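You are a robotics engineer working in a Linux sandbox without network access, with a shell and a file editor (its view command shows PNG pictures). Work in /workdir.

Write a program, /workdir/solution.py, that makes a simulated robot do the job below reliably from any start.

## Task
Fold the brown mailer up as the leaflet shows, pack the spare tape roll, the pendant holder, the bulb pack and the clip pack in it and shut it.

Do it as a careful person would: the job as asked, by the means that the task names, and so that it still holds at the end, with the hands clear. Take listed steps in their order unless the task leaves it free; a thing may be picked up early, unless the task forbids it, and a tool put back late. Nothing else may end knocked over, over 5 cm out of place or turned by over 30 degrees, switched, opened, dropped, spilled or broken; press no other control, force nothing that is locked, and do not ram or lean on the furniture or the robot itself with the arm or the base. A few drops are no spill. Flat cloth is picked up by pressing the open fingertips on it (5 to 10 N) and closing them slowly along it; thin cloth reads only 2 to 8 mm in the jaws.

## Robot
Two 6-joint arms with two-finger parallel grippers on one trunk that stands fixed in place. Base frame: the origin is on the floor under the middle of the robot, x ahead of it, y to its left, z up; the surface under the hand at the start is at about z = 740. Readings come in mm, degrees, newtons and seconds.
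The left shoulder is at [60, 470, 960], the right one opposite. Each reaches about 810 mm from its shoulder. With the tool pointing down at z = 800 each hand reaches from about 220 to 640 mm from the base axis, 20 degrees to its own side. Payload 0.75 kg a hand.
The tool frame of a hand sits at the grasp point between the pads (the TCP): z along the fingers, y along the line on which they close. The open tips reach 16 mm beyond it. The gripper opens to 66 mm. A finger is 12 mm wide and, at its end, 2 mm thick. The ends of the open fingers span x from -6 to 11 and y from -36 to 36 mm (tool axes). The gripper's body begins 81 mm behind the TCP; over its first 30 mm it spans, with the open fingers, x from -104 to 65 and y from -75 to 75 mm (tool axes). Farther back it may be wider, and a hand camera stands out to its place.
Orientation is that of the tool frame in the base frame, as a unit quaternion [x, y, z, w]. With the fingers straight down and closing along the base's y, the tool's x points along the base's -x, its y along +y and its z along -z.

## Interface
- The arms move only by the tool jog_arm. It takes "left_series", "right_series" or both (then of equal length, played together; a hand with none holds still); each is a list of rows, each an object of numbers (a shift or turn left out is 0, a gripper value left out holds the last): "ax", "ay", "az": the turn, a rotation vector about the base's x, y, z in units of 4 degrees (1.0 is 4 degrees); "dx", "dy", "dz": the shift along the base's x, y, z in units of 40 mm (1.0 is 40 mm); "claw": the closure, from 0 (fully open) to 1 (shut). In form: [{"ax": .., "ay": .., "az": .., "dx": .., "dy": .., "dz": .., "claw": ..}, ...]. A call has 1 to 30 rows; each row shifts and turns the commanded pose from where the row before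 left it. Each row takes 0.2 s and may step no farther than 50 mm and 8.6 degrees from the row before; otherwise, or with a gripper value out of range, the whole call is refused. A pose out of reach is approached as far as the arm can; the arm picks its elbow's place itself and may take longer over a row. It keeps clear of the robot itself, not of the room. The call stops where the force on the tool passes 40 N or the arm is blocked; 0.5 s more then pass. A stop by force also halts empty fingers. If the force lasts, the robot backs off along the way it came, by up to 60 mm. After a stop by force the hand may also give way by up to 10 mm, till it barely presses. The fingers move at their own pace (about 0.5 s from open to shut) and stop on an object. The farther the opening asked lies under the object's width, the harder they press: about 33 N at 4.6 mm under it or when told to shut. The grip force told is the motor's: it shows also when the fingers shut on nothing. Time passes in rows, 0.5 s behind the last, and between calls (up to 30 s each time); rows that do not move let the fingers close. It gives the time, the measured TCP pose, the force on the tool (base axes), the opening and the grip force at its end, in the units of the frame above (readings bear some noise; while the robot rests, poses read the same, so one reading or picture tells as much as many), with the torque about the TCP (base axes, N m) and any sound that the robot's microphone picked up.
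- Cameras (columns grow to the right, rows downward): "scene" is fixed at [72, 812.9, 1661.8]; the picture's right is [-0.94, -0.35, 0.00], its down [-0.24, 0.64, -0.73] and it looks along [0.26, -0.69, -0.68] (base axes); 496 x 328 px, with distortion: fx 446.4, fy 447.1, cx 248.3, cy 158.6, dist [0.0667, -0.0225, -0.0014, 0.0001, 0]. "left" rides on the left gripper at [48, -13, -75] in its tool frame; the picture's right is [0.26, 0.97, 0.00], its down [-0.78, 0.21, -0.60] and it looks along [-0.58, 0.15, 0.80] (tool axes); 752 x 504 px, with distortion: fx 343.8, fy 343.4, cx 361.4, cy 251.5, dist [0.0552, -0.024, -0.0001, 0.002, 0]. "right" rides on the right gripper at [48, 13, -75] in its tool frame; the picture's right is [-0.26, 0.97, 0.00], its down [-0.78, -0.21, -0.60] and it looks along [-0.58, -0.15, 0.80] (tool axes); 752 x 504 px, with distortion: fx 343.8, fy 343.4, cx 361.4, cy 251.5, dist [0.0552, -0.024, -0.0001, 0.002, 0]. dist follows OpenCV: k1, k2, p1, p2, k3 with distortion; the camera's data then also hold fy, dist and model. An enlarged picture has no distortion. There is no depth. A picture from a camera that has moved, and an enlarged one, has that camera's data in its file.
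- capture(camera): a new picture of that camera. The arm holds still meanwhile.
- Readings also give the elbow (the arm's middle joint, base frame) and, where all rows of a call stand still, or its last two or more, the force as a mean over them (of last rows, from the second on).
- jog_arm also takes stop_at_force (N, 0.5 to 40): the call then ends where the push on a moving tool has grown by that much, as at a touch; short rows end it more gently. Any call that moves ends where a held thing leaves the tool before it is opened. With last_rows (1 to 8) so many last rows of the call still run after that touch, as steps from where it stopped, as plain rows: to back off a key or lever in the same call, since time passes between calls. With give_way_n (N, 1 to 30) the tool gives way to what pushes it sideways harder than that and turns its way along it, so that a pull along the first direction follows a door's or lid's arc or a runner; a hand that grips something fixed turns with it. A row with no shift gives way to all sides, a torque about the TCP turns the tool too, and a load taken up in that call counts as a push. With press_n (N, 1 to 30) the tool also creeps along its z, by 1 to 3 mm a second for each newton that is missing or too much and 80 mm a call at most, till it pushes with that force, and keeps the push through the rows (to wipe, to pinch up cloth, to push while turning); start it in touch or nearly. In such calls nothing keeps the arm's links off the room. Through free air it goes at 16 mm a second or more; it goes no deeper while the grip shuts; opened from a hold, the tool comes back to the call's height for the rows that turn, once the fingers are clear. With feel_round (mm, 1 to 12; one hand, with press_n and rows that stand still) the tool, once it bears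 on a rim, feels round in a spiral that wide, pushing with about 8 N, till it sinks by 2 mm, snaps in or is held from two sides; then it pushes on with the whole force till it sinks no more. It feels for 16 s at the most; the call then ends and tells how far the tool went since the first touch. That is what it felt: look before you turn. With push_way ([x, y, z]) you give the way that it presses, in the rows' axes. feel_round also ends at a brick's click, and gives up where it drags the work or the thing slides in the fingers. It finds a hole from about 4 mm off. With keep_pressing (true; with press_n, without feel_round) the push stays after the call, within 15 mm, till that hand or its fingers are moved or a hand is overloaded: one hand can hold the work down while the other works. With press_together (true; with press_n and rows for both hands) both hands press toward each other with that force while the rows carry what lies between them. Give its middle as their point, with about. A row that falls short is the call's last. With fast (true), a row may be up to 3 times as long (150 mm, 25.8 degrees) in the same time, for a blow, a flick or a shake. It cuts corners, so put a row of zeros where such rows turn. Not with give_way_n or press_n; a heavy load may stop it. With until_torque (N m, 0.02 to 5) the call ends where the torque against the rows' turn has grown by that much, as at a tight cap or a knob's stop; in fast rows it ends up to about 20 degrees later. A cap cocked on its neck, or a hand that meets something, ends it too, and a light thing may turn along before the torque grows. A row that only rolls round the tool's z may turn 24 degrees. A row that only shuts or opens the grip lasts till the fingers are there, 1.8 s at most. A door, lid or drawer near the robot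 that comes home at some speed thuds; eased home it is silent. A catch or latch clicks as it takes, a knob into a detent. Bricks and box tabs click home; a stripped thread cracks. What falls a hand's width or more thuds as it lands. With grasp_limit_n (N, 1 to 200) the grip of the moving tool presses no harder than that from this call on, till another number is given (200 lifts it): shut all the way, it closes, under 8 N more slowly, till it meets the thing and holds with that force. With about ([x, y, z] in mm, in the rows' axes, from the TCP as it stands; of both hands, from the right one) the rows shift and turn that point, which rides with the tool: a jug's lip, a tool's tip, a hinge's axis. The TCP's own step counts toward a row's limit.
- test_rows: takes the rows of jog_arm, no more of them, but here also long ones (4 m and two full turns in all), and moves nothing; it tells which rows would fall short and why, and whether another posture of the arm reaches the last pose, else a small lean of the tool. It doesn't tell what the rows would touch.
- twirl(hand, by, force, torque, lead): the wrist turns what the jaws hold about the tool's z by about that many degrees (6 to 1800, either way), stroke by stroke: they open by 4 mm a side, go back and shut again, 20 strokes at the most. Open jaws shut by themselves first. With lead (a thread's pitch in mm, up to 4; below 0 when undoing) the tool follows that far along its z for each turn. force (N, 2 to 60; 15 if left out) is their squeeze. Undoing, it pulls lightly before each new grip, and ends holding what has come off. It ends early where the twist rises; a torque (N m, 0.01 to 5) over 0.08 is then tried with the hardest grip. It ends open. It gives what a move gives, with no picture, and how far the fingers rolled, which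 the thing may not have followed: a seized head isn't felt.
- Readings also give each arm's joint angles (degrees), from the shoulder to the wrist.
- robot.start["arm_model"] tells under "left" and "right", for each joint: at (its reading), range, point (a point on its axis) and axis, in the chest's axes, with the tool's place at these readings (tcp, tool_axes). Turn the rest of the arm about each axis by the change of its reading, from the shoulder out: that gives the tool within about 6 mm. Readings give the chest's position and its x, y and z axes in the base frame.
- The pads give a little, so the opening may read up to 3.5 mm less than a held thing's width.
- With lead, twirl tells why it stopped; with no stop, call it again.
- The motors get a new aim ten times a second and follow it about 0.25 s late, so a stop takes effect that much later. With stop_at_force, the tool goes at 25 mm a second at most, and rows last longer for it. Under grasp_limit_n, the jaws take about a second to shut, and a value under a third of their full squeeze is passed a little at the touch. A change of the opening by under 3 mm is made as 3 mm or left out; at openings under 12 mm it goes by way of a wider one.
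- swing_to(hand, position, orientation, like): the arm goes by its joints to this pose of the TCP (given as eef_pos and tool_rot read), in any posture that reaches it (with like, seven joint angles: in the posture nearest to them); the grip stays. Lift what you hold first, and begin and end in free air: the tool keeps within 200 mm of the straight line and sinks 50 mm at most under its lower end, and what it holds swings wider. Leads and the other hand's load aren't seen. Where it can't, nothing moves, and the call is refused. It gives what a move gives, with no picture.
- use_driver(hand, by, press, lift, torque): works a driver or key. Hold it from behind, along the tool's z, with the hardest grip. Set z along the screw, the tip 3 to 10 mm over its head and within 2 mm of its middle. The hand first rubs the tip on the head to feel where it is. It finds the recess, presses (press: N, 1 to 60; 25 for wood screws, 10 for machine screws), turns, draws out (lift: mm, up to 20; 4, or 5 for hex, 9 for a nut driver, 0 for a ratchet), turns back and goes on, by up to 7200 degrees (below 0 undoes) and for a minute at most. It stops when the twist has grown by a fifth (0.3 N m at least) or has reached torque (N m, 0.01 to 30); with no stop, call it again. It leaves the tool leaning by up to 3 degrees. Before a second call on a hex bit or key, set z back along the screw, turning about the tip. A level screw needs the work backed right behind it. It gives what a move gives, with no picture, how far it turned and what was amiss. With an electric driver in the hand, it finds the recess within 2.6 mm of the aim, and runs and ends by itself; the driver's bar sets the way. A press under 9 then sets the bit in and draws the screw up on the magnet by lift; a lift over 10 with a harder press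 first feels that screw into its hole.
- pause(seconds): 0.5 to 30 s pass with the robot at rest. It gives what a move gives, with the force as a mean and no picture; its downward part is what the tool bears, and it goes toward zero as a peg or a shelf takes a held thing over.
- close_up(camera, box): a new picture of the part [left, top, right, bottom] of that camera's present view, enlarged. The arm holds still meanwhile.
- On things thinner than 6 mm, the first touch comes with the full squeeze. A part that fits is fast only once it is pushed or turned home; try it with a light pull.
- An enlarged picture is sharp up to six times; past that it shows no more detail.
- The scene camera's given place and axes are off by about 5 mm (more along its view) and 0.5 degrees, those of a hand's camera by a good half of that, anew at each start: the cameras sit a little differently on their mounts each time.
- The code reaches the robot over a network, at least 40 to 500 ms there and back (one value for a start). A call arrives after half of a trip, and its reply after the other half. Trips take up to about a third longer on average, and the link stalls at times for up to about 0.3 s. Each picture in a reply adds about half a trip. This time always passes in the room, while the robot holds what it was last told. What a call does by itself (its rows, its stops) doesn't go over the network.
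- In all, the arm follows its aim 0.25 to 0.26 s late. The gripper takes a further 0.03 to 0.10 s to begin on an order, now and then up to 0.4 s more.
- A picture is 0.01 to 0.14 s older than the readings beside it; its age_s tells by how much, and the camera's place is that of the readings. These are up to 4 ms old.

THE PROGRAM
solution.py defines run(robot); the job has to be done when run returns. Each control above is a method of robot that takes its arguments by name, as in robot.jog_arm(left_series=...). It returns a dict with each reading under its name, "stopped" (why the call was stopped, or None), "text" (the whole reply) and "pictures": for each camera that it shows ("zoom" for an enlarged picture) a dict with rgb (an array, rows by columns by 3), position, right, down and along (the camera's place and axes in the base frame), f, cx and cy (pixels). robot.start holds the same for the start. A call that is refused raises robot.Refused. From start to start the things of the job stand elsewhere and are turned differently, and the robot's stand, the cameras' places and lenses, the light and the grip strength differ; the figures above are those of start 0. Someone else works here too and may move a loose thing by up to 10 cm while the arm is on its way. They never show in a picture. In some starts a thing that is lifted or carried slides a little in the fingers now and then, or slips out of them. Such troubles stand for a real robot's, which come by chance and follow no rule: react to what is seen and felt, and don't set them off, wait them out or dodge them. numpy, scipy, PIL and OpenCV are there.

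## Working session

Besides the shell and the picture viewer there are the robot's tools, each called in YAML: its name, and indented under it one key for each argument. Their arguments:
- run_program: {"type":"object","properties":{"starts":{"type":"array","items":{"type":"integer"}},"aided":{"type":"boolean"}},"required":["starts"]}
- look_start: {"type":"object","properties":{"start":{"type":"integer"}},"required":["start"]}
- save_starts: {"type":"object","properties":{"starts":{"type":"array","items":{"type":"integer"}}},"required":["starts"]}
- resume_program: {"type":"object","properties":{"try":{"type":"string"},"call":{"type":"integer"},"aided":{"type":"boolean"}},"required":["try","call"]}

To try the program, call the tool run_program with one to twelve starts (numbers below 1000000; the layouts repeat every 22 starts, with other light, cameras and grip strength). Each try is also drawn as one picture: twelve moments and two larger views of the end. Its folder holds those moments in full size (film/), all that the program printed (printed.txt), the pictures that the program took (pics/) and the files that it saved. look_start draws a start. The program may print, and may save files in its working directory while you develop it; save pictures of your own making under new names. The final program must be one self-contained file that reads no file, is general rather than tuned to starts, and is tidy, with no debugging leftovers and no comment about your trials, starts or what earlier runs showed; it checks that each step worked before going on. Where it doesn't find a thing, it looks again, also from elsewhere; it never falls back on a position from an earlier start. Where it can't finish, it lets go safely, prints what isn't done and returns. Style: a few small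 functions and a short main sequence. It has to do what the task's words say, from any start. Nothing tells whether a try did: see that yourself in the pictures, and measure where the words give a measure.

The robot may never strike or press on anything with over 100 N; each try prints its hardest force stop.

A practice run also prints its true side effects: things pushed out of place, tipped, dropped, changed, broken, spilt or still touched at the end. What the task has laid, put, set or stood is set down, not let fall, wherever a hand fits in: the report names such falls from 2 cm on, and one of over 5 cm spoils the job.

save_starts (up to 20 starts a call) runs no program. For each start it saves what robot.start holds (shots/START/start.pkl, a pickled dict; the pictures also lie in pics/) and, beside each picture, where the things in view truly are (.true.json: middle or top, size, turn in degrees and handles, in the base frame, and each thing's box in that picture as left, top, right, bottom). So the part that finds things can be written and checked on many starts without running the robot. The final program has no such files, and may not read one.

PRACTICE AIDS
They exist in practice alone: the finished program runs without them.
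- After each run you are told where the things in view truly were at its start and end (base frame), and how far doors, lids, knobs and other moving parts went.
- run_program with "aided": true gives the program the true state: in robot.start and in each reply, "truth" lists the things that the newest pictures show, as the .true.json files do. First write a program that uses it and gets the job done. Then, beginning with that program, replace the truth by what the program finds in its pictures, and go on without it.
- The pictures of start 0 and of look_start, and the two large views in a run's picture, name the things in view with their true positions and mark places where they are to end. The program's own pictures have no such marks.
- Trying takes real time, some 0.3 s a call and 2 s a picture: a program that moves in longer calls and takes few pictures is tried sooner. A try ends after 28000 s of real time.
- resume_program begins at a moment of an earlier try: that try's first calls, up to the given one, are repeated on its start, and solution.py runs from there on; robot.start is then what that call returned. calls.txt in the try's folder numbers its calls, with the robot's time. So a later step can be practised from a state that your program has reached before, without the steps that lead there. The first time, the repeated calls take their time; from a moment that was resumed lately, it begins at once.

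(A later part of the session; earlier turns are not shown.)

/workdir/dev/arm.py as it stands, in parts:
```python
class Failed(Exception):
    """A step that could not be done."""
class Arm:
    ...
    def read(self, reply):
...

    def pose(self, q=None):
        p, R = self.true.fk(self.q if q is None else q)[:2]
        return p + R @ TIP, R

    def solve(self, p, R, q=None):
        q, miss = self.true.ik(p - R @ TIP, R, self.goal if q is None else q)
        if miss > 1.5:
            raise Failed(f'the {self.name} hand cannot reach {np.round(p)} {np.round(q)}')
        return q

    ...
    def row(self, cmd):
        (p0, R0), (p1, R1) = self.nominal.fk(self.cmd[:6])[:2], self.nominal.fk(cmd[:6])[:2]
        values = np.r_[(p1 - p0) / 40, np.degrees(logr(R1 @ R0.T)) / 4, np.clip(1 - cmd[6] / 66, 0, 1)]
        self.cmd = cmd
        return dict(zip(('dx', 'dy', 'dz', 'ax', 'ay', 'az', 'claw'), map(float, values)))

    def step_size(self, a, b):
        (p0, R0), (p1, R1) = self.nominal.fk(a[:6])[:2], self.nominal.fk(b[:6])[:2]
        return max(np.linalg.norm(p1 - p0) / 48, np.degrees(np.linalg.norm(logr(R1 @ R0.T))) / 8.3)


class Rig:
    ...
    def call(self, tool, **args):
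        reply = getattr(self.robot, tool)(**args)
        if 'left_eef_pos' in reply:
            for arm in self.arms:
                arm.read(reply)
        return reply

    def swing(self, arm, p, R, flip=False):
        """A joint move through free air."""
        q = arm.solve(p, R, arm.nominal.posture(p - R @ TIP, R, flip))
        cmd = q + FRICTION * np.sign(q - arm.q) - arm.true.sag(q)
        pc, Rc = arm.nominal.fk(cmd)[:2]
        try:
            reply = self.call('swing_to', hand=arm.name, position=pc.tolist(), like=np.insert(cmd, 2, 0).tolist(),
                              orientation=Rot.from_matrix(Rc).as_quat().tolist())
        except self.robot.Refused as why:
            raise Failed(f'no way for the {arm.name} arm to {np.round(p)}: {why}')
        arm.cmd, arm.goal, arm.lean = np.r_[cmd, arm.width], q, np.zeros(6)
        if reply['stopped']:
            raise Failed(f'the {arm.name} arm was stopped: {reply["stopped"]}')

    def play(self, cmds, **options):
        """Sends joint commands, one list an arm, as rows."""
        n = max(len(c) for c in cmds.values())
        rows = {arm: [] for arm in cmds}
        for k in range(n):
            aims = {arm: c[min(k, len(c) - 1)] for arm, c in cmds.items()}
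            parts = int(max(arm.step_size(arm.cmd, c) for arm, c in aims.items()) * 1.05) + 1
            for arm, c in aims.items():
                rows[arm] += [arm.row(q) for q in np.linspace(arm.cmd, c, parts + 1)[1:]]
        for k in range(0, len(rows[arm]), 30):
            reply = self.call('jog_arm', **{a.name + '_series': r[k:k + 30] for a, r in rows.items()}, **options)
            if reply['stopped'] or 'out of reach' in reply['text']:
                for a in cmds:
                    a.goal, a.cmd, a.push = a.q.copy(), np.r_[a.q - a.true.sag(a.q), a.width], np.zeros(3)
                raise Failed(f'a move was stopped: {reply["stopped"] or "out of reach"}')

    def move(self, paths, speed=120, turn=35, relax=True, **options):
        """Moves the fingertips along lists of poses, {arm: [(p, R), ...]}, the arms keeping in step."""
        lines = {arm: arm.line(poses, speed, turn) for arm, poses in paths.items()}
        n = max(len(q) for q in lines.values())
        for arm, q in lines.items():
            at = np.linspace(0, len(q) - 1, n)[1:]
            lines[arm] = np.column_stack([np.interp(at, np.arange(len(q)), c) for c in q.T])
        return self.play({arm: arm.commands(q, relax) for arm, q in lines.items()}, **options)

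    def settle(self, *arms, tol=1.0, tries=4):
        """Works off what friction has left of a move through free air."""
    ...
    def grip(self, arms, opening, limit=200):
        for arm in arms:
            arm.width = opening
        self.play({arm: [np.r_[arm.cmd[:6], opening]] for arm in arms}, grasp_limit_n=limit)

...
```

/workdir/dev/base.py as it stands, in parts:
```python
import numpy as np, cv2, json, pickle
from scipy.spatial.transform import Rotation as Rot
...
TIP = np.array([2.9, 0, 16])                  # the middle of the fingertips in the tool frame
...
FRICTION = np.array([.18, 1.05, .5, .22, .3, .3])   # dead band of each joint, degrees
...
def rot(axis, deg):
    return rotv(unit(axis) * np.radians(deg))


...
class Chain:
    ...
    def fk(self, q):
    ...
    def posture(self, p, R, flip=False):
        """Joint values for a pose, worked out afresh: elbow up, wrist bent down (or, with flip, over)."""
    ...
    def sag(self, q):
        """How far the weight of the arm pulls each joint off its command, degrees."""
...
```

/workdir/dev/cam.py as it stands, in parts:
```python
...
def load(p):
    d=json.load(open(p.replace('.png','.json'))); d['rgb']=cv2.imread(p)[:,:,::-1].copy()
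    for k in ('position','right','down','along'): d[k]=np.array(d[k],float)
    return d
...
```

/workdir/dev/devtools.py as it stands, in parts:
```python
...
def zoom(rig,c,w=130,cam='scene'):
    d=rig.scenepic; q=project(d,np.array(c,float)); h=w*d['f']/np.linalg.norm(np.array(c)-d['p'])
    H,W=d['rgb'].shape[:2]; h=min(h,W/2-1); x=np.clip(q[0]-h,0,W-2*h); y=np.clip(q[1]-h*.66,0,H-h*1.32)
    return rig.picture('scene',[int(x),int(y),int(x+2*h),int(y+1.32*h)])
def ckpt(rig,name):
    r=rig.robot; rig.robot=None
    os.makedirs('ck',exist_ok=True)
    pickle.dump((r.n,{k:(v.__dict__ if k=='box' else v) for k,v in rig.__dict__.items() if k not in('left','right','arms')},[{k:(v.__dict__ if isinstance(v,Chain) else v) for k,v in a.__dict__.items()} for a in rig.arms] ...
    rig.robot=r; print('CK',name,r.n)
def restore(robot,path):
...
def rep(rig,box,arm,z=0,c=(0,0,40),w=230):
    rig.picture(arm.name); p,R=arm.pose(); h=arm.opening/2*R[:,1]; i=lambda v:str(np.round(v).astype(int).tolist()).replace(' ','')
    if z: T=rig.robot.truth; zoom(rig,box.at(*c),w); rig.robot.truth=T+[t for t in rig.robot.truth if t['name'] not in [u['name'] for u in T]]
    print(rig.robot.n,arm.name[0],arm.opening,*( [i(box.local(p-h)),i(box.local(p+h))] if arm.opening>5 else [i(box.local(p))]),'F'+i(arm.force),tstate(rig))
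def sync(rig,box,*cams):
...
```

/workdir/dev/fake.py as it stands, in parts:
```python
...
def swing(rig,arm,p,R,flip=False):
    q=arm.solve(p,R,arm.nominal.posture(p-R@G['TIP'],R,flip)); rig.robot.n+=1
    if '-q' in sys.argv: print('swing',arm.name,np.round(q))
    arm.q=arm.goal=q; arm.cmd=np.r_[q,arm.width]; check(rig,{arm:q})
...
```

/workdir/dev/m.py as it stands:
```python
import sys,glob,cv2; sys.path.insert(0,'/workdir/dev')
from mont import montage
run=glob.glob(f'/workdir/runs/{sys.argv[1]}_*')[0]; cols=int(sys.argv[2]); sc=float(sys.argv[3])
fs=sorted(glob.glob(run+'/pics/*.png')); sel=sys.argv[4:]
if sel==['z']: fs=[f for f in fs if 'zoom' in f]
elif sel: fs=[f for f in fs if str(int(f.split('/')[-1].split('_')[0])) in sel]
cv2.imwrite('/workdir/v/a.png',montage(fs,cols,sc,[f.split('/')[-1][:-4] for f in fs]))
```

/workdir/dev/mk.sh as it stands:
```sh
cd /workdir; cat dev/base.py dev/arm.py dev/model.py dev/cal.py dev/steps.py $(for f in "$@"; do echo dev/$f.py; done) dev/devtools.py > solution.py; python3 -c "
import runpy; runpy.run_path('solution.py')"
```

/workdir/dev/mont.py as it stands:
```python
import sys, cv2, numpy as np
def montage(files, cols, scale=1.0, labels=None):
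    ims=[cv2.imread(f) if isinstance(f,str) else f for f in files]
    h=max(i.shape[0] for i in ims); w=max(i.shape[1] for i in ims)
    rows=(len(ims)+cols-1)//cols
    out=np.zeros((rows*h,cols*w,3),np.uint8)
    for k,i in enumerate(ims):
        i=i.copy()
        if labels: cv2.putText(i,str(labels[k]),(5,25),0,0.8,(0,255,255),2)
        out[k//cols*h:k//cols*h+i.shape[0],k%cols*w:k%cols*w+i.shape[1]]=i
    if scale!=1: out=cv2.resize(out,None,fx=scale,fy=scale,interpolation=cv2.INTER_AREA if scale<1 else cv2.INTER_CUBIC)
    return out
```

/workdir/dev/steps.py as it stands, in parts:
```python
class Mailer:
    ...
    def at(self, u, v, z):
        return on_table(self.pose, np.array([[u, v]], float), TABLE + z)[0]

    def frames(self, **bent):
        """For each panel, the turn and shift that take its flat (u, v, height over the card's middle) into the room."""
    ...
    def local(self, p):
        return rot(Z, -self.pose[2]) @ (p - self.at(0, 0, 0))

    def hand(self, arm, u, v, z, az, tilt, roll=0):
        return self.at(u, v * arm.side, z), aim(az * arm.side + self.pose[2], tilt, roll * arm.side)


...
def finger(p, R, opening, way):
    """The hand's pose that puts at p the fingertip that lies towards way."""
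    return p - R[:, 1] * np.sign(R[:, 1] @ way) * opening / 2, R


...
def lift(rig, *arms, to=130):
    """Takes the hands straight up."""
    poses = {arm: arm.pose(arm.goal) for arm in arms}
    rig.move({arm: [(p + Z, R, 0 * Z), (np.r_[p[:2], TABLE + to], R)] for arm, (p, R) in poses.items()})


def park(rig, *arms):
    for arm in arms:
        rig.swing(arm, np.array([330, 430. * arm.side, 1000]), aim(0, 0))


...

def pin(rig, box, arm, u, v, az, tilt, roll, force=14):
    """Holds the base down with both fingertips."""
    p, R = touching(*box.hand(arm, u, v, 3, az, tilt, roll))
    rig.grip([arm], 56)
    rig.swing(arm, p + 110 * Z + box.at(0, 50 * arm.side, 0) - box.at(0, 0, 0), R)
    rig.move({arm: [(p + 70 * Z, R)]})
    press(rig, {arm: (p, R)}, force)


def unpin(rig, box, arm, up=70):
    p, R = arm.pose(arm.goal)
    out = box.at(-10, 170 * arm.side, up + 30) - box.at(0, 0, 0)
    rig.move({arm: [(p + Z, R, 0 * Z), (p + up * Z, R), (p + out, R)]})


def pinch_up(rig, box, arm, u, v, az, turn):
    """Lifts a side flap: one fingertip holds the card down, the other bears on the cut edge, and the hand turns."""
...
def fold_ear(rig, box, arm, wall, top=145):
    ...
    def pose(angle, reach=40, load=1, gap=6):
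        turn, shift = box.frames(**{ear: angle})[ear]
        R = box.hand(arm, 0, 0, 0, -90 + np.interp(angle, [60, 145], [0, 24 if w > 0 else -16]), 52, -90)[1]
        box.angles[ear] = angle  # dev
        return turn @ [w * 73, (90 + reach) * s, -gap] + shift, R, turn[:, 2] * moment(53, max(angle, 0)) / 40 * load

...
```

```bash
cd /workdir
python3 - <<'EOF'
s=open('dev/steps.py').read()
s=s.replace("[0, 24 if w > 0 else -16]), 52, -90)","[0, 24 if w > 0 else -12]), 52, -90 * w)")
s=s.replace("def pin(rig, box, arm, u, v, az, tilt, roll, force=14):","def pin(rig, box, arm, u, v, az, tilt, roll, force=14, opening=56):").replace("rig.grip([arm], 56)","rig.grip([arm], opening)")
s+='''

def side_pose(box, arm, outer, total, reach, gap, tilt, opening, lower=False):
    """The pose in which the inner (or lower) fingertip is on the back of the inner wall, the side being bent so."""
    n, out = 'RL'[arm.side > 0], rot(Z, box.pose[2]) @ Y * arm.side
    bent = {'outer' + n: outer, 'top' + n: total / 2, 'inner' + n: total / 2}
    turn, shift = box.frames(**bent)['inner' + n]
    R = rot(out * arm.side, -np.interp(tilt, [20, 50], [11, 0])) @ box.hand(arm, 0, 0, 0, -90, tilt, 90)[1]
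    p = turn @ [-4, (158.4 + reach) * arm.side, -gap] + shift
    if opening is None:
        opening = (96 - abs(box.local(p)[1])) / np.cos(np.radians(tilt))
    box.angles.update(bent)  # dev
    return *finger(p, R, opening, out if lower else -out), turn[:, 2] * np.interp(outer + total, [20, 120, 200, 240], [0, 1.2, 1.8, 0]), opening


def scoop_side(rig, box, arm):
    """Slides a finger in under the lifted inner wall and bends the side up, so that it stays off the table."""
    pose = lambda outer, total, reach=38, gap=1.5: side_pose(box, arm, outer, total, reach, gap, 56 - outer / 3, 36, True)
    rig.grip([arm], 36)
    p, R, *_ = pose(0, 0, 66, -.5)
    rig.swing(arm, p + 70 * Z, R)
    for height in (3, 0):
        rig.move({arm: [(p + height * Z, R)]})
        rig.settle(arm, tol=.7)
    rig.move({arm: [pose(0, 0, 40, -1.5), pose(4, 12)] + [pose(a, 12 + a * .6) for a in np.linspace(12, 65, 6)]}, speed=50, relax=False)
    rep(rig, box, arm)
    rig.move({arm: [pose(45, 35), pose(25, 25), pose(15, 20, 50, 8), pose(15, 20, 85, 8)]})
    rep(rig, box, arm, 1)


def roll_side(rig, box, arm, other):
    """Stands the outer wall up, rolls the inner wall over the ears and squeezes the two till the tabs click."""
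    pose = lambda outer, total, tilt, opening=None, gap=1.5, reach=29: side_pose(box, arm, outer, total, reach, gap, tilt, opening)
    rig.move({arm: [pose(20, 18, 52, 10, 20, 70), pose(20, 18, 52, 10, 16), pose(32, 28, 52, 10, 4), pose(50, 40, 50, 30),
                    pose(70, 52, 48, 50), pose(86, 62, 45, 52)]}, speed=60, relax=False)
    rep(rig, box, arm, 1)
    rig.move({arm: [pose(90, total, tilt) for total, tilt in ((75, 36), (90, 28), (105, 20), (120, 14))]}, speed=40, relax=False)
    rep(rig, box, arm, 1)
    rig.move({arm: [pose(90, total, tilt) for total, tilt in ((135, 9), (150, 5), (160, 2))]}, speed=40, relax=False)
    rep(rig, box, arm)
    rig.move({arm: [pose(90, 180, 0, 10)[:3] + (0,)] * 4}, speed=40, relax=False, grasp_limit_n=25)
    rep(rig, box, arm, 1)
'''
open('dev/steps.py','w').write(s)
EOF
cat > dev/exp16.py <<'EOF'
def main(robot):
    rig=restore(robot,'/workdir/runs/042_start13/ck_earsright.pkl'); box=rig.box
    L,R=rig.arms; box.angles.update(back=91,front=82,bearL=74,fearL=86,bearR=76,fearR=82)
    park(rig,R); pinch_up(rig,box,L,-8,215.4,180,28); park(rig,L); sync(rig,box)
    pin(rig,box,R,-5,20,-75,30,180,14,20)
    scoop_side(rig,box,L); ckpt(rig,'scooped')
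    roll_side(rig,box,L,R)
    rig.grip([L],40); lift(rig,L); park(rig,L); unpin(rig,box,R); park(rig,R); sync(rig,box); ckpt(rig,'sideL')
    zoom(rig,box.at(0,0,40),200)
EOF
sh dev/mk.sh exp16; python3 dev/fake.py
```

```text
['main:713', 'scoop_side:690', 'move:240', 'line:158', 'solve:147'] sol.Failed: the left hand cannot reach [382.  91. 845.] [ 40.  22. 109.  49.  31. 173.]
dry ok, rows 46
  main:711/pinch_up:551 lcam-wingL-4
  main:711/pinch_up:555 lfinger-bearL-1 lcam-wingL-4
  main:712/pin:527 rrail-lid-8 rrail-tuck-7 rrail-wingR-6
  main:712/pin:528/press:503 rrail-lid-8 rrail-tuck-1 rrail-wingR-6
  main:712/pin:528/press:505 rrail-lid-7 rrail-wingR-5
```

```bash
cd /workdir && python3 - <<'EOF'
s=open('dev/steps.py').read()
s=s.replace("-np.interp(tilt, [20, 50], [11, 0])) @ box.hand(arm, 0, 0, 0, -90, tilt, 90)[1]","-np.interp(tilt, [20, 52], [24, 0])) @ box.hand(arm, 0, 0, 0, -90, tilt, -90)[1]")
open('dev/steps.py','w').write(s)
EOF
sed -i 's/pin(rig,box,R,-5,20,-75,30,180,14,20)/pin(rig,box,R,-5,20,-60,30,180,14,20)/' dev/exp16.py; sh dev/mk.sh exp16; python3 dev/fake.py
```

```text
dry ok, rows 129
  main:711/pinch_up:551 lcam-wingL-4
  main:711/pinch_up:555 lfinger-bearL-1 lcam-wingL-4
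  main:712/pin:528/press:503 rfinger-front-2
  main:712/pin:528/press:505 rfinger-front-3
  main:714/roll_side:704 hands-4
  main:714/roll_side:706 hands-3
  main:715 hands-3
  main:715/lift:493 hands-3
  main:715/unpin:534 rfinger-front-3
```

```bash
cd /workdir && sed -i 's/pin(rig,box,R,-5,20,-60,30,180,14,20)/pin(rig,box,R,2,28,-60,30,180,14,20)/' dev/exp16.py; sh dev/mk.sh exp16; python3 dev/fake.py
```

```text
dry ok, rows 129
  main:711/pinch_up:551 lcam-wingL-4
  main:711/pinch_up:555 lfinger-bearL-1 lcam-wingL-4
  main:712/pin:528/press:503 rrail-wingR-1
  main:712/pin:528/press:505 rrail-wingR0
```

resume_program:
  try: "042_start13"
  call: 331
  aided: true

```text
start 13: the program ran to its end; ended at 545 s after 42 calls; force stops 0; side effects: spares is still touched; spares left side is still touched; spares left inner is still touched; picture: runs/043_start13/film.png
truly, at the start (base frame, mm): brown mailer middle [342.0, -2.0, 741.0], turned -79.0 degrees; spare tape roll middle [335.0, 346.0, 748.0], turned 62.0 degrees; brown mailer inside top [346.0, -1.0, 743.0], turned -79.0 degrees; pendant holder middle [542.0, 233.0, 756.0], turned -69.0 degrees; bulb pack middle [413.0, -310.0, 755.0], turned -80.0 degrees; clip pack middle [509.0, -315.0, 751.0], turned -84.0 degrees; brown mailer right outer wall middle [366.0, -122.0, 741.0], turned to -0.0 degrees (shut 90.0, open 0.0); brown mailer right front ear middle [282.0, -131.0, 741.0], turned to -0.0 degrees (shut 90.0, open 0.0); brown mailer right wall top middle [372.0, -154.0, 741.0], turned to 0.0 degrees (shut 90.0, open 0.0); brown mailer right inner wall middle [378.0, -185.0, 741.0], turned to 0.0 degrees (shut 90.0, open 0.0); brown mailer right back ear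 middle [447.0, -98.0, 741.0], turned to 0.0 degrees (shut 90.0, open 0.0); brown mailer front wall middle [259.0, -18.0, 741.0], turned to 0.0 degrees (shut 90.0, open 0.0); brown mailer back wall middle [427.0, 14.0, 741.0], turned to -0.0 degrees (shut 90.0, open 0.0); brown mailer right lid wing middle [529.0, -71.0, 741.0], turned to 0.0 degrees (shut 90.0, open 0.0); brown mailer left front ear middle [238.0, 95.0, 741.0], turned to -0.0 degrees (shut 90.0, open 0.0); brown mailer left outer wall middle [319.0, 118.0, 741.0], turned to -0.0 degrees (shut 90.0, open 0.0)
truly, at the end (base frame, mm): brown mailer middle [390.0, -6.0, 741.0], turned -88.0 degrees; brown mailer inside top [394.0, -6.0, 743.0], turned -88.0 degrees; pendant holder middle [542.0, 233.0, 756.0], turned -69.0 degrees; bulb pack middle [411.0, -319.0, 755.0], turned -78.0 degrees; clip pack middle [509.0, -315.0, 751.0], turned -84.0 degrees; brown mailer left wall top middle [387.0, 86.0, 801.0], turned to 72.0 degrees (shut 90.0, open 0.0); brown mailer left inner wall middle [387.0, 69.0, 777.0], turned to 81.9 degrees (shut 90.0, open 0.0); brown mailer left outer wall middle [387.0, 88.0, 771.0], turned to 88.2 degrees (shut 90.0, open 0.0); brown mailer left front ear middle [351.0, 83.0, 772.0], turned to 89.2 degrees (shut 90.0, open 0.0); brown mailer left back ear middle [422.0, 85.0, 772.0], turned to 89.1 degrees (shut 90.0, open 0.0); brown mailer front wall middle [330.0, -8.0, 770.0], turned to 82.9 degrees (shut 90.0, open 0.0); brown mailer right front ear middle [358.0, -101.0, 772.0], turned to 81.4 degrees (shut 90.0, open 0.0); brown mailer back wall middle [450.0, -4.0, 770.0], turned to 82.5 degrees (shut 90.0, open 0.0); brown mailer right back ear middle [429.0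, -100.0, 772.0], turned to 76.3 degrees (shut 90.0, open 0.0); brown mailer right outer wall middle [394.0, -128.0, 742.0], turned to 0.0 degrees (shut 90.0, open 0.0); brown mailer left lid wing middle [458.0, 100.0, 854.0], turned to 0.3 degrees (shut 90.0, open 0.0)
truly, parts that move: brown mailer right outer wall turns from 90 (shut) to 0 (open) degrees: -0 at the start, -0 to 0.1 on the way, 0 at the end; brown mailer right front ear turns from 90 (shut) to 0 (open) degrees: -0 at the start, -0 to 81.4 on the way, 81.4 at the end; brown mailer right wall top turns from 90 (shut) to 0 (open) degrees: 0 at the start, -0.2 to 0 on the way, -0.2 at the end; brown mailer right inner wall turns from 90 (shut) to 0 (open) degrees: 0 at the start, 0 to 0.2 on the way, 0.2 at the end; brown mailer right back ear turns from 90 (shut) to 0 (open) degrees: 0 at the start, -45.1 to 150 on the way, 76.3 at the end; brown mailer front wall turns from 90 (shut) to 0 (open) degrees: 0 at the start, 0 to 82.9 on the way, 82.9 at the end; brown mailer back wall turns from 90 (shut) to 0 (open) degrees: -0 at the start, -0 to 99 on the way, 82.5 at the end; brown mailer right lid wing turns from 90 (shut) to 0 (open) degrees: 0 at the start, -0.5 to 0 on the way, -0.3 at the end
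343 l 58.7 [-8,206,29] [-8,153,3] F[-3,9,18] M[390, -4, 742] y2 t0 back=91 bearL=74 bearR=76 fearL=86 innerL=21 topL=10
348 sync [390.3  -4.7   2.1] 0 bearR=76 fearL=86 innerL=4
363 l 35.7 [-9,70,117] [-5,100,97] F[-4,6,2] M[390, -6, 741] y2 t0 back=82 bearL=88 bearR=76 fearL=88 innerL=12 outerL=80 topL=7
366 l 35.7 [-5,207,90] [-5,229,62] F[1,-1,0] M[390, -6, 741] y2 t0 back=82 bearL=74 bearR=76 fearL=86 fearR=81 front=82 innerL=6 outerL=34
CK scooped 366
369 l 52.8 [-4,70,82] [0,108,45] F[-4,7,2] M[390, -6, 741] y2 t0 back=80 bearL=104 bearR=76 fearL=108 fearR=81 front=82 innerL=18 outerL=92 topL=28
372 l 35.7 [-2,61,54] [2,96,46] F[-3,5,6] M[390, -6, 741] y2 t0 back=81 bearL=97 bearR=76 fearL=95 fearR=81 front=82 innerL=36 outerL=91 topL=76
  !stopped 373 stopped in row 3 (left hand): the held thing left the tool; the commanded pose is now the 
['main:714', 'roll_side:704', 'move:245', 'play:236'] <run_path>.Failed: a move was stopped: stopped in row 3 (left hand): the held thing left the tool; the commanded pose is now the measured one
```

```bash
cd /workdir
python3 - <<'EOF'
s=open('dev/arm.py').read()
old=s[s.index("    def play("):s.index("    def move(")]
new='''    def play(self, cmds, **options):
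        """Sends joint commands, one list an arm, as rows. Card slipping from between the fingers is no reason to stop."""
        todo = [{arm: c[min(k, len(c) - 1)] for arm, c in cmds.items()} for k in range(max(map(len, cmds.values())))]
        while todo:
            rows, done = {arm: [] for arm in cmds}, []
            for k, aims in enumerate(todo):
                parts = int(max(arm.step_size(arm.cmd, c) for arm, c in aims.items()) * 1.05) + 1
                if len(done) + parts > 30:
                    break
                done += [k + 1] * parts
                for arm, c in aims.items():
                    rows[arm] += [arm.row(q) for q in np.linspace(arm.cmd, c, parts + 1)[1:]]
            reply = self.call('jog_arm', **{arm.name + '_series': r for arm, r in rows.items()}, **options)
            why = reply['stopped'] or ('out of reach' if 'out of reach' in reply['text'] else '')
            if why:
                for arm in cmds:
                    arm.cmd = np.r_[arm.q, arm.cmd[6]]
                if 'left the tool' not in why:
                    for arm in cmds:
                        arm.goal, arm.push = arm.q.copy(), np.zeros(3)
                    raise Failed(f'a move was stopped: {why}')
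                done = done[:int(re.search(r'row (\\d+)', why)[1])]
            todo = todo[done[-1] - bool(why and done[-1] == len(todo)):]

'''
s=s.replace(old,new)
open('dev/arm.py','w').write(s)
s=open('dev/base.py').read()
s=s.replace("import numpy as np, cv2, json, pickle","import re\nimport numpy as np, cv2, json, pickle")
open('dev/base.py','w').write(s)
EOF
cat > dev/exp17.py <<'EOF'
def main(robot):
    rig=restore(robot,'/workdir/runs/043_start13/ck_scooped.pkl'); box=rig.box
    L,R=rig.arms
    roll_side(rig,box,L,R)
    rig.grip([L],40); lift(rig,L); park(rig,L); unpin(rig,box,R); park(rig,R); sync(rig,box); ckpt(rig,'sideL')
    zoom(rig,box.at(0,0,40),200)
EOF
sh dev/mk.sh exp17; python3 dev/m.py 043 3 0.8 z; python3 - <<'EOF'
import pickle
for n,k,a,o in pickle.load(open('/workdir/runs/043_start13/log.pkl','rb')):
    if o.get('stopped'): print(o['text'][:420])
EOF
```

```text
time_s: 545.3
left_eef_pos: [385.9, 84.0, 796.8]
left_tool_rot: [0.009, 0.977, -0.001, 0.214]
left_force: [0.2, -1.9, 0.0]
left_wrist_torque: [0.05, 0.04, 0.11]
left_opening: 20.7
left_grasp_force: 0.4
left_joint angles: [57.8, 35.6, 0.0, 93.8, -32.2, 41.1, 79.5]
left_elbow: [179.0, 281.2, 1169.2]
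right_eef_pos: [390.2, -42.9, 757.2]
right_tool_rot: [0.842, 0.482, 0.199, -0.14]
right_force: [-0.9, -1.8, 5.1]
right_wr
```

View /workdir/v/a.png

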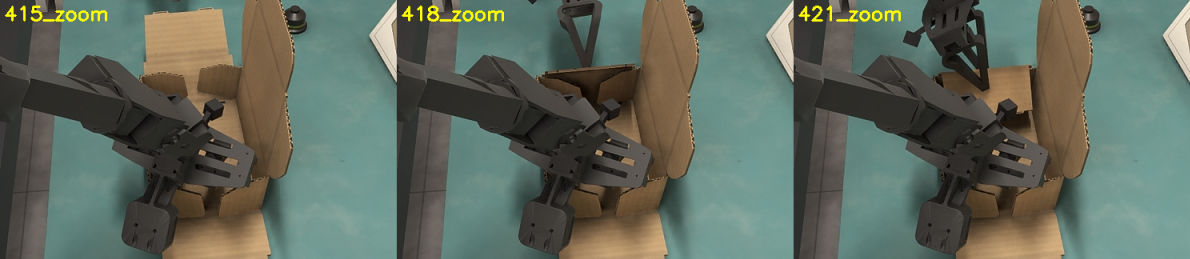

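resume_program:
  try: "043_start13"
  call: 366
  aided: true

```text
start 13: the program ran to its end; ended at 559 s after 21 calls; force stops 0; side effects: none; picture: runs/044_start13/film.png
truly, at the start (base frame, mm): brown mailer middle [342.0, -2.0, 741.0], turned -79.0 degrees; spare tape roll middle [335.0, 346.0, 748.0], turned 62.0 degrees; brown mailer inside top [346.0, -1.0, 743.0], turned -79.0 degrees; pendant holder middle [542.0, 233.0, 756.0], turned -69.0 degrees; bulb pack middle [413.0, -310.0, 755.0], turned -80.0 degrees; clip pack middle [509.0, -315.0, 751.0], turned -84.0 degrees; brown mailer right outer wall middle [366.0, -122.0, 741.0], turned to -0.0 degrees (shut 90.0, open 0.0); brown mailer right front ear middle [282.0, -131.0, 741.0], turned to -0.0 degrees (shut 90.0, open 0.0); brown mailer right wall top middle [372.0, -154.0, 741.0], turned to 0.0 degrees (shut 90.0, open 0.0); brown mailer right inner wall middle [378.0, -185.0, 741.0], turned to 0.0 degrees (shut 90.0, open 0.0); brown mailer right back ear middle [447.0, -98.0, 741.0], turned to 0.0 degrees (shut 90.0, open 0.0); brown mailer front wall middle [259.0, -18.0, 741.0], turned to 0.0 degrees (shut 90.0, open 0.0); brown mailer back wall middle [427.0, 14.0, 741.0], turned to -0.0 degrees (shut 90.0, open 0.0); brown mailer right lid wing middle [529.0, -71.0, 741.0], turned to 0.0 degrees (shut 90.0, open 0.0); brown mailer left front ear middle [238.0, 95.0, 741.0], turned to -0.0 degrees (shut 90.0, open 0.0); brown mailer left outer wall middle [319.0, 118.0, 741.0], turned to -0.0 degrees (shut 90.0, open 0.0)
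truly, at the end (base frame, mm): brown mailer middle [388.0, -12.0, 741.0], turned -88.0 degrees; spare tape roll middle [334.0, 346.0, 748.0], turned 62.0 degrees; brown mailer inside top [392.0, -11.0, 743.0], turned -88.0 degrees; pendant holder middle [542.0, 233.0, 756.0], turned -69.0 degrees; bulb pack middle [411.0, -319.0, 755.0], turned -78.0 degrees; clip pack middle [509.0, -315.0, 751.0], turned -84.0 degrees; brown mailer right inner wall middle [395.0, -198.0, 742.0], turned to 0.2 degrees (shut 90.0, open 0.0); brown mailer right lid wing middle [462.0, -112.0, 855.0], turned to -0.3 degrees (shut 90.0, open 0.0); brown mailer right wall top middle [394.0, -166.0, 742.0], turned to -0.2 degrees (shut 90.0, open 0.0); brown mailer left wall top middle [383.0, 119.0, 789.0], turned to 41.5 degrees (shut 90.0, open 0.0); brown mailer left lid wing middle [454.0, 94.0, 855.0], turned to 0.3 degrees (shut 90.0, open 0.0); brown mailer left inner wall middle [384.0, 96.0, 810.0], turned to 50.7 degrees (shut 90.0, open 0.0); brown mailer right outer wall middle [393.0, -134.0, 742.0], turned to 0.3 degrees (shut 90.0, open 0.0); brown mailer right back ear middle [427.0, -106.0, 772.0], turned to 76.2 degrees (shut 90.0, open 0.0); brown mailer left outer wall middle [384.0, 100.0, 764.0], turned to 50.0 degrees (shut 90.0, open 0.0); brown mailer left front ear middle [350.0, 79.0, 772.0], turned to 85.6 degrees (shut 90.0, open 0.0)
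truly, parts that move: brown mailer right outer wall turns from 90 (shut) to 0 (open) degrees: -0 at the start, -0 to 0.3 on the way, 0.3 at the end; brown mailer right front ear turns from 90 (shut) to 0 (open) degrees: -0 at the start, -0 to 81.4 on the way, 81.2 at the end; brown mailer right wall top turns from 90 (shut) to 0 (open) degrees: 0 at the start, -0.2 to 0 on the way, -0.2 at the end; brown mailer right inner wall turns from 90 (shut) to 0 (open) degrees: 0 at the start, 0 to 0.2 on the way, 0.2 at the end; brown mailer right back ear turns from 90 (shut) to 0 (open) degrees: 0 at the start, 0 to 76.3 on the way, 76.2 at the end; brown mailer front wall turns from 90 (shut) to 0 (open) degrees: 0 at the start, 0 to 83.2 on the way, 83.2 at the end; brown mailer back wall turns from 90 (shut) to 0 (open) degrees: -0 at the start, -0 to 91 on the way, 83.3 at the end; brown mailer right lid wing turns from 90 (shut) to 0 (open) degrees: 0 at the start, -0.3 to 0 on the way, -0.3 at the end
369 l 52.8 [-4,70,82] [0,107,45] F[-3,6,2] M[390, -6, 741] y2 t0 back=80 bearL=103 bearR=76 fearL=107 fearR=81 front=82 innerL=18 outerL=92 topL=29
372 l 35.9 [-2,61,54] [1,96,46] F[-4,5,8] M[390, -6, 741] y2 t0 back=81 bearL=97 bearR=76 fearL=95 fearR=81 front=82 innerL=36 outerL=91 topL=77
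  !stopped 373 stopped in row 3 (left hand): the held thing left the tool; the commanded pose is now the 
375 l 19.0 [2,74,44] [2,93,43] F[2,-1,2] M[390, -9, 741] y2 t0 back=83 bearL=89 bearR=76 fearL=89 fearR=81 front=83 innerL=80 outerL=88 topL=70
378 l 10.8 [-1,77,45] [-1,88,44] F[-3,5,1] M[389, -11, 742] y2 t0 back=83 bearL=89 bearR=76 fearL=89 fearR=81 front=83 innerL=98 outerL=89 topL=74
386 sync [388.3 -11.7   2.1] 0 bearR=76 fearR=81 innerL=51 outerL=50 topL=42
CK sideL 386
```

```bash
cd /workdir && python3 - <<'EOF'
s=open('dev/arm.py').read()
old=s[s.index("    def swing("):s.index("    def play(")]
new='''    def swing(self, arm, p, R, flip=False):
        """A joint move through free air."""
        q = arm.solve(p, R, arm.nominal.posture(p - R @ TIP, R, flip))
        self.command(arm, q + FRICTION * np.sign(q - arm.q) - arm.true.sag(q))
        arm.goal, arm.lean, arm.push = q, np.zeros(6), np.zeros(3)

    def command(self, arm, joints):
        """Sets the arm's command outright."""
        p, R = arm.nominal.fk(joints)[:2]
        try:
            reply = self.call('swing_to', hand=arm.name, position=p.tolist(), like=np.insert(joints, 2, 0).tolist(),
                              orientation=Rot.from_matrix(R).as_quat().tolist())
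        except self.robot.Refused as why:
            raise Failed(f'no way for the {arm.name} arm to {np.round(p)}: {why}')
        arm.cmd = np.r_[joints, arm.cmd[6]]
        if reply['stopped']:
            arm.halt()
            raise Failed(f'the {arm.name} arm was stopped: {reply["stopped"]}')

'''
s=s.replace(old,new)
old=s[s.index("            if why:\n"):s.index("    def move(")]
new='''            if 'left the tool' in why:
                done = done[:int(re.search(r'row (\\d+)', why)[1])]
                for arm, c in todo[done[-1] - 1].items():
                    self.command(arm, c[:6])
            elif why:
                for arm in cmds:
                    arm.halt()
                raise Failed(f'a move was stopped: {why}')
            todo = todo[done[-1]:]

'''
s=s.replace(old,new)
s=s.replace("    def pose(self, q=None):","""    def halt(self):
        self.goal, self.cmd, self.push = self.q.copy(), np.r_[self.q - self.true.sag(self.q), self.width], np.zeros(3)

    def pose(self, q=None):""")
open('dev/arm.py','w').write(s)
EOF
sh dev/mk.sh exp17
```

```text
(no output)
```

resume_program:
  try: "043_start13"
  call: 366
  aided: true

```text
start 13: the program ran to its end; ended at 560 s after 21 calls; force stops 0; side effects: none; picture: runs/045_start13/film.png
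truly, at the start (base frame, mm): brown mailer middle [342.0, -2.0, 741.0], turned -79.0 degrees; spare tape roll middle [335.0, 346.0, 748.0], turned 62.0 degrees; brown mailer inside top [346.0, -1.0, 743.0], turned -79.0 degrees; pendant holder middle [542.0, 233.0, 756.0], turned -69.0 degrees; bulb pack middle [413.0, -310.0, 755.0], turned -80.0 degrees; clip pack middle [509.0, -315.0, 751.0], turned -84.0 degrees; brown mailer right outer wall middle [366.0, -122.0, 741.0], turned to -0.0 degrees (shut 90.0, open 0.0); brown mailer right front ear middle [282.0, -131.0, 741.0], turned to -0.0 degrees (shut 90.0, open 0.0); brown mailer right wall top middle [372.0, -154.0, 741.0], turned to 0.0 degrees (shut 90.0, open 0.0); brown mailer right inner wall middle [378.0, -185.0, 741.0], turned to 0.0 degrees (shut 90.0, open 0.0); brown mailer right back ear middle [447.0, -98.0, 741.0], turned to 0.0 degrees (shut 90.0, open 0.0); brown mailer front wall middle [259.0, -18.0, 741.0], turned to 0.0 degrees (shut 90.0, open 0.0); brown mailer back wall middle [427.0, 14.0, 741.0], turned to -0.0 degrees (shut 90.0, open 0.0); brown mailer right lid wing middle [529.0, -71.0, 741.0], turned to 0.0 degrees (shut 90.0, open 0.0); brown mailer left front ear middle [238.0, 95.0, 741.0], turned to -0.0 degrees (shut 90.0, open 0.0); brown mailer left outer wall middle [319.0, 118.0, 741.0], turned to -0.0 degrees (shut 90.0, open 0.0)
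truly, at the end (base frame, mm): brown mailer middle [389.0, -5.0, 741.0], turned -88.0 degrees; spare tape roll middle [334.0, 346.0, 748.0], turned 62.0 degrees; brown mailer inside top [393.0, -5.0, 743.0], turned -88.0 degrees; pendant holder middle [542.0, 233.0, 756.0], turned -69.0 degrees; bulb pack middle [411.0, -319.0, 755.0], turned -78.0 degrees; clip pack middle [509.0, -315.0, 751.0], turned -84.0 degrees; brown mailer right inner wall middle [396.0, -191.0, 742.0], turned to 0.2 degrees (shut 90.0, open 0.0); brown mailer right lid wing middle [463.0, -105.0, 855.0], turned to -0.3 degrees (shut 90.0, open 0.0); brown mailer left wall top middle [384.0, 126.0, 790.0], turned to 41.6 degrees (shut 90.0, open 0.0); brown mailer left lid wing middle [455.0, 101.0, 855.0], turned to 0.3 degrees (shut 90.0, open 0.0); brown mailer right wall top middle [395.0, -159.0, 742.0], turned to -0.2 degrees (shut 90.0, open 0.0); brown mailer left inner wall middle [385.0, 103.0, 810.0], turned to 51.1 degrees (shut 90.0, open 0.0); brown mailer right outer wall middle [393.0, -127.0, 742.0], turned to 0.1 degrees (shut 90.0, open 0.0); brown mailer left outer wall middle [385.0, 107.0, 764.0], turned to 50.2 degrees (shut 90.0, open 0.0); brown mailer right back ear middle [428.0, -99.0, 772.0], turned to 76.2 degrees (shut 90.0, open 0.0); brown mailer left front ear middle [351.0, 86.0, 772.0], turned to 85.6 degrees (shut 90.0, open 0.0)
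truly, parts that move: brown mailer right outer wall turns from 90 (shut) to 0 (open) degrees: -0 at the start, -0 to 0.1 on the way, 0.1 at the end; brown mailer right front ear turns from 90 (shut) to 0 (open) degrees: -0 at the start, -0 to 81.4 on the way, 81.2 at the end; brown mailer right wall top turns from 90 (shut) to 0 (open) degrees: 0 at the start, -0.2 to 0 on the way, -0.2 at the end; brown mailer right inner wall turns from 90 (shut) to 0 (open) degrees: 0 at the start, 0 to 0.2 on the way, 0.2 at the end; brown mailer right back ear turns from 90 (shut) to 0 (open) degrees: 0 at the start, 0 to 76.3 on the way, 76.2 at the end; brown mailer front wall turns from 90 (shut) to 0 (open) degrees: 0 at the start, 0 to 83.4 on the way, 83.4 at the end; brown mailer back wall turns from 90 (shut) to 0 (open) degrees: -0 at the start, -0 to 83.4 on the way, 83.4 at the end; brown mailer right lid wing turns from 90 (shut) to 0 (open) degrees: 0 at the start, -0.3 to 0 on the way, -0.3 at the end
369 l 52.8 [-4,70,82] [0,107,45] F[-3,6,2] M[390, -6, 741] y2 t0 back=80 bearL=103 bearR=76 fearL=107 fearR=81 front=82 innerL=18 outerL=92 topL=29
372 l 35.9 [-2,61,54] [1,96,46] F[-4,5,8] M[390, -6, 741] y2 t0 back=81 bearL=97 bearR=76 fearL=95 fearR=81 front=82 innerL=36 outerL=91 topL=77
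  !stopped 373 stopped in row 3 (left hand): the held thing left the tool; the commanded pose is now the 
375 l 13.5 [0,77,39] [0,91,39] F[0,5,6] M[390, -8, 741] y2 t0 back=83 bearL=89 bearR=76 fearL=89 fearR=81 front=83 innerL=85 outerL=88 topL=73
378 l 12.3 [-2,78,38] [-2,90,38] F[-3,3,7] M[390, -8, 741] y2 t0 back=83 bearL=90 bearR=76 fearL=90 fearR=81 front=83 innerL=96 outerL=90 topL=74
386 sync [389.   -4.7   1.9] 0 bearR=76 fearR=81 innerL=51 outerL=50 topL=42
CK sideL 386
```

```bash
cd /workdir && python3 - <<'EOF'
s=open('dev/steps.py').read()
old=s[s.index("    rig.move({arm: [pose(90, total, tilt) for total, tilt in ((75, 36)"):]
new='''    rig.move({arm: [pose(90, total, tilt) for total, tilt in ((75, 36), (90, 28), (105, 20), (120, 14), (135, 9))]}, speed=40, relax=False)
    rep(rig, box, arm)
    p, R, *_ = pose(90, 160, 0, reach=52)
    rig.move({arm: [pose(90, 148, 4, reach=40), (p, R, -4 * Z, 28), (p, R), (p, R)]}, speed=40, relax=False)
    rep(rig, box, arm)
    p, R, *_ = pose(90, 180, 0, 10, reach=48)
    rig.move({arm: [(p, R, 0 * Z, 0)] * 4}, speed=40, relax=False, grasp_limit_n=30)
    rep(rig, box, arm, 1)
'''
s=s.replace(old,new).replace("gap=1.5, reach=29:","gap=1.5, reach=35:").replace("pose(86, 62, 45, 52)","pose(86, 62, 45, 56)").replace("pose(20, 18, 52, 10, 20, 70)","pose(20, 18, 52, 10, 20, 72)")
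open('dev/steps.py','w').write(s)
EOF
sh dev/mk.sh exp17; python3 dev/fake.py
```

```text
dry ok, rows 58
  main:730/roll_side:722 hands-16 lfinger-outerL-2 lfinger-topL-2 lfinger-fearL-1
  main:730/roll_side:725 hands-11 lfinger-outerL-7 lfinger-topL-8 lfinger-fearL-6 lfinger-innerL-8
  main:731 hands-7
  main:731/lift:510 hands-7
```

resume_program:
  try: "043_start13"
  call: 366
  aided: true

```text
start 13: the program ran to its end; ended at 559 s after 19 calls; force stops 0; side effects: none; picture: runs/046_start13/film.png
truly, at the start (base frame, mm): brown mailer middle [342.0, -2.0, 741.0], turned -79.0 degrees; spare tape roll middle [335.0, 346.0, 748.0], turned 62.0 degrees; brown mailer inside top [346.0, -1.0, 743.0], turned -79.0 degrees; pendant holder middle [542.0, 233.0, 756.0], turned -69.0 degrees; bulb pack middle [413.0, -310.0, 755.0], turned -80.0 degrees; clip pack middle [509.0, -315.0, 751.0], turned -84.0 degrees; brown mailer right outer wall middle [366.0, -122.0, 741.0], turned to -0.0 degrees (shut 90.0, open 0.0); brown mailer right front ear middle [282.0, -131.0, 741.0], turned to -0.0 degrees (shut 90.0, open 0.0); brown mailer right wall top middle [372.0, -154.0, 741.0], turned to 0.0 degrees (shut 90.0, open 0.0); brown mailer right inner wall middle [378.0, -185.0, 741.0], turned to 0.0 degrees (shut 90.0, open 0.0); brown mailer right back ear middle [447.0, -98.0, 741.0], turned to 0.0 degrees (shut 90.0, open 0.0); brown mailer front wall middle [259.0, -18.0, 741.0], turned to 0.0 degrees (shut 90.0, open 0.0); brown mailer back wall middle [427.0, 14.0, 741.0], turned to -0.0 degrees (shut 90.0, open 0.0); brown mailer right lid wing middle [529.0, -71.0, 741.0], turned to 0.0 degrees (shut 90.0, open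 0.0); brown mailer left front ear middle [238.0, 95.0, 741.0], turned to -0.0 degrees (shut 90.0, open 0.0); brown mailer left outer wall middle [319.0, 118.0, 741.0], turned to -0.0 degrees (shut 90.0, open 0.0)
truly, at the end (base frame, mm): brown mailer middle [390.0, -6.0, 741.0], turned -88.0 degrees; spare tape roll middle [334.0, 346.0, 748.0], turned 62.0 degrees; brown mailer inside top [394.0, -6.0, 743.0], turned -88.0 degrees; pendant holder middle [542.0, 233.0, 756.0], turned -69.0 degrees; bulb pack middle [411.0, -319.0, 755.0], turned -78.0 degrees; clip pack middle [509.0, -315.0, 751.0], turned -84.0 degrees; brown mailer right inner wall middle [397.0, -193.0, 742.0], turned to 0.2 degrees (shut 90.0, open 0.0); brown mailer right lid wing middle [463.0, -107.0, 855.0], turned to -0.3 degrees (shut 90.0, open 0.0); brown mailer right wall top middle [395.0, -161.0, 742.0], turned to -0.2 degrees (shut 90.0, open 0.0); brown mailer left lid wing middle [455.0, 100.0, 855.0], turned to 0.3 degrees (shut 90.0, open 0.0); brown mailer left inner wall middle [386.0, 97.0, 804.0], turned to 63.5 degrees (shut 90.0, open 0.0); brown mailer right outer wall middle [394.0, -129.0, 742.0], turned to 0.1 degrees (shut 90.0, open 0.0); brown mailer left outer wall middle [385.0, 106.0, 764.0], turned to 50.2 degrees (shut 90.0, open 0.0); brown mailer right back ear middle [429.0, -101.0, 772.0], turned to 76.3 degrees (shut 90.0, open 0.0); brown mailer left front ear middle [351.0, 84.0, 772.0], turned to 85.7 degrees (shut 90.0, open 0.0); brown mailer left back ear middle [421.0, 89.0, 772.0], turned to 81.2 degrees (shut 90.0, open 0.0)
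truly, parts that move: brown mailer right outer wall turns from 90 (shut) to 0 (open) degrees: -0 at the start, -0 to 0.1 on the way, 0.1 at the end; brown mailer right front ear turns from 90 (shut) to 0 (open) degrees: -0 at the start, -0 to 81.4 on the way, 81.4 at the end; brown mailer right wall top turns from 90 (shut) to 0 (open) degrees: 0 at the start, -0.2 to 0 on the way, -0.2 at the end; brown mailer right inner wall turns from 90 (shut) to 0 (open) degrees: 0 at the start, 0 to 0.2 on the way, 0.2 at the end; brown mailer right back ear turns from 90 (shut) to 0 (open) degrees: 0 at the start, 0 to 76.3 on the way, 76.3 at the end; brown mailer front wall turns from 90 (shut) to 0 (open) degrees: 0 at the start, 0 to 83.6 on the way, 83.6 at the end; brown mailer back wall turns from 90 (shut) to 0 (open) degrees: -0 at the start, -0 to 83.5 on the way, 83.5 at the end; brown mailer right lid wing turns from 90 (shut) to 0 (open) degrees: 0 at the start, -0.3 to 0 on the way, -0.3 at the end
369 l 56.6 [-4,65,85] [0,105,45] F[-2,5,2] M[390, -6, 741] y2 t0 back=80 bearL=102 bearR=76 fearL=106 fearR=81 front=82 innerL=19 outerL=92 topL=30
371 l 35.7 [0,62,42] [1,97,37] F[-2,4,6] M[390, -6, 741] y2 t0 back=82 bearL=89 bearR=76 fearL=89 fearR=81 front=83 innerL=54 outerL=88 topL=79
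373 l 27.2 [-5,68,11] [-6,96,11] F[-2,5,3] M[390, -6, 741] y2 t0 back=83 bearL=89 bearR=76 fearL=89 fearR=81 front=83 innerL=78 outerL=89 topL=84
376 l 8.2 [-5,85,11] [-5,93,11] F[4,-9,-7] M[390, -6, 741] y2 t0 back=84 bearL=90 bearR=76 fearL=90 fearR=81 front=84 innerL=110 outerL=90 topL=70
384 sync [389.7  -6.    2.1] 0 bearR=76 fearR=81 innerL=64 outerL=50 topL=44
CK sideL 384
```

```bash
cd /workdir && python3 - <<'EOF'
s=open('dev/steps.py').read()
old=s[s.index("    p, R, *_ = pose(90, 160, 0, reach=52)"):]
new='''    p, R, *_ = pose(90, 160, 0, reach=43)
    rig.move({arm: [pose(90, 148, 4, reach=38), (p, R, -3 * Z, 26), (p, R), (p, R)]}, speed=40, relax=False)
    p, R, *_ = pose(90, 180, 0, 10, reach=39)
    rig.move({arm: [(p, R, 0 * Z, 0)] * 4}, speed=40, relax=False, grasp_limit_n=30)
    rep(rig, box, arm)
    rig.grip([arm], 0, 6)
    rep(rig, box, arm)
    for k in (4, 8, 12):
        rig.move({arm: [(p - k * Z, R, -10 * Z)] * 2}, speed=20, relax=False)
        rep(rig, box, arm)
'''
s=s.replace(old,new)
open('dev/steps.py','w').write(s)
EOF
sh dev/mk.sh exp17
```

```text
(no output)
```

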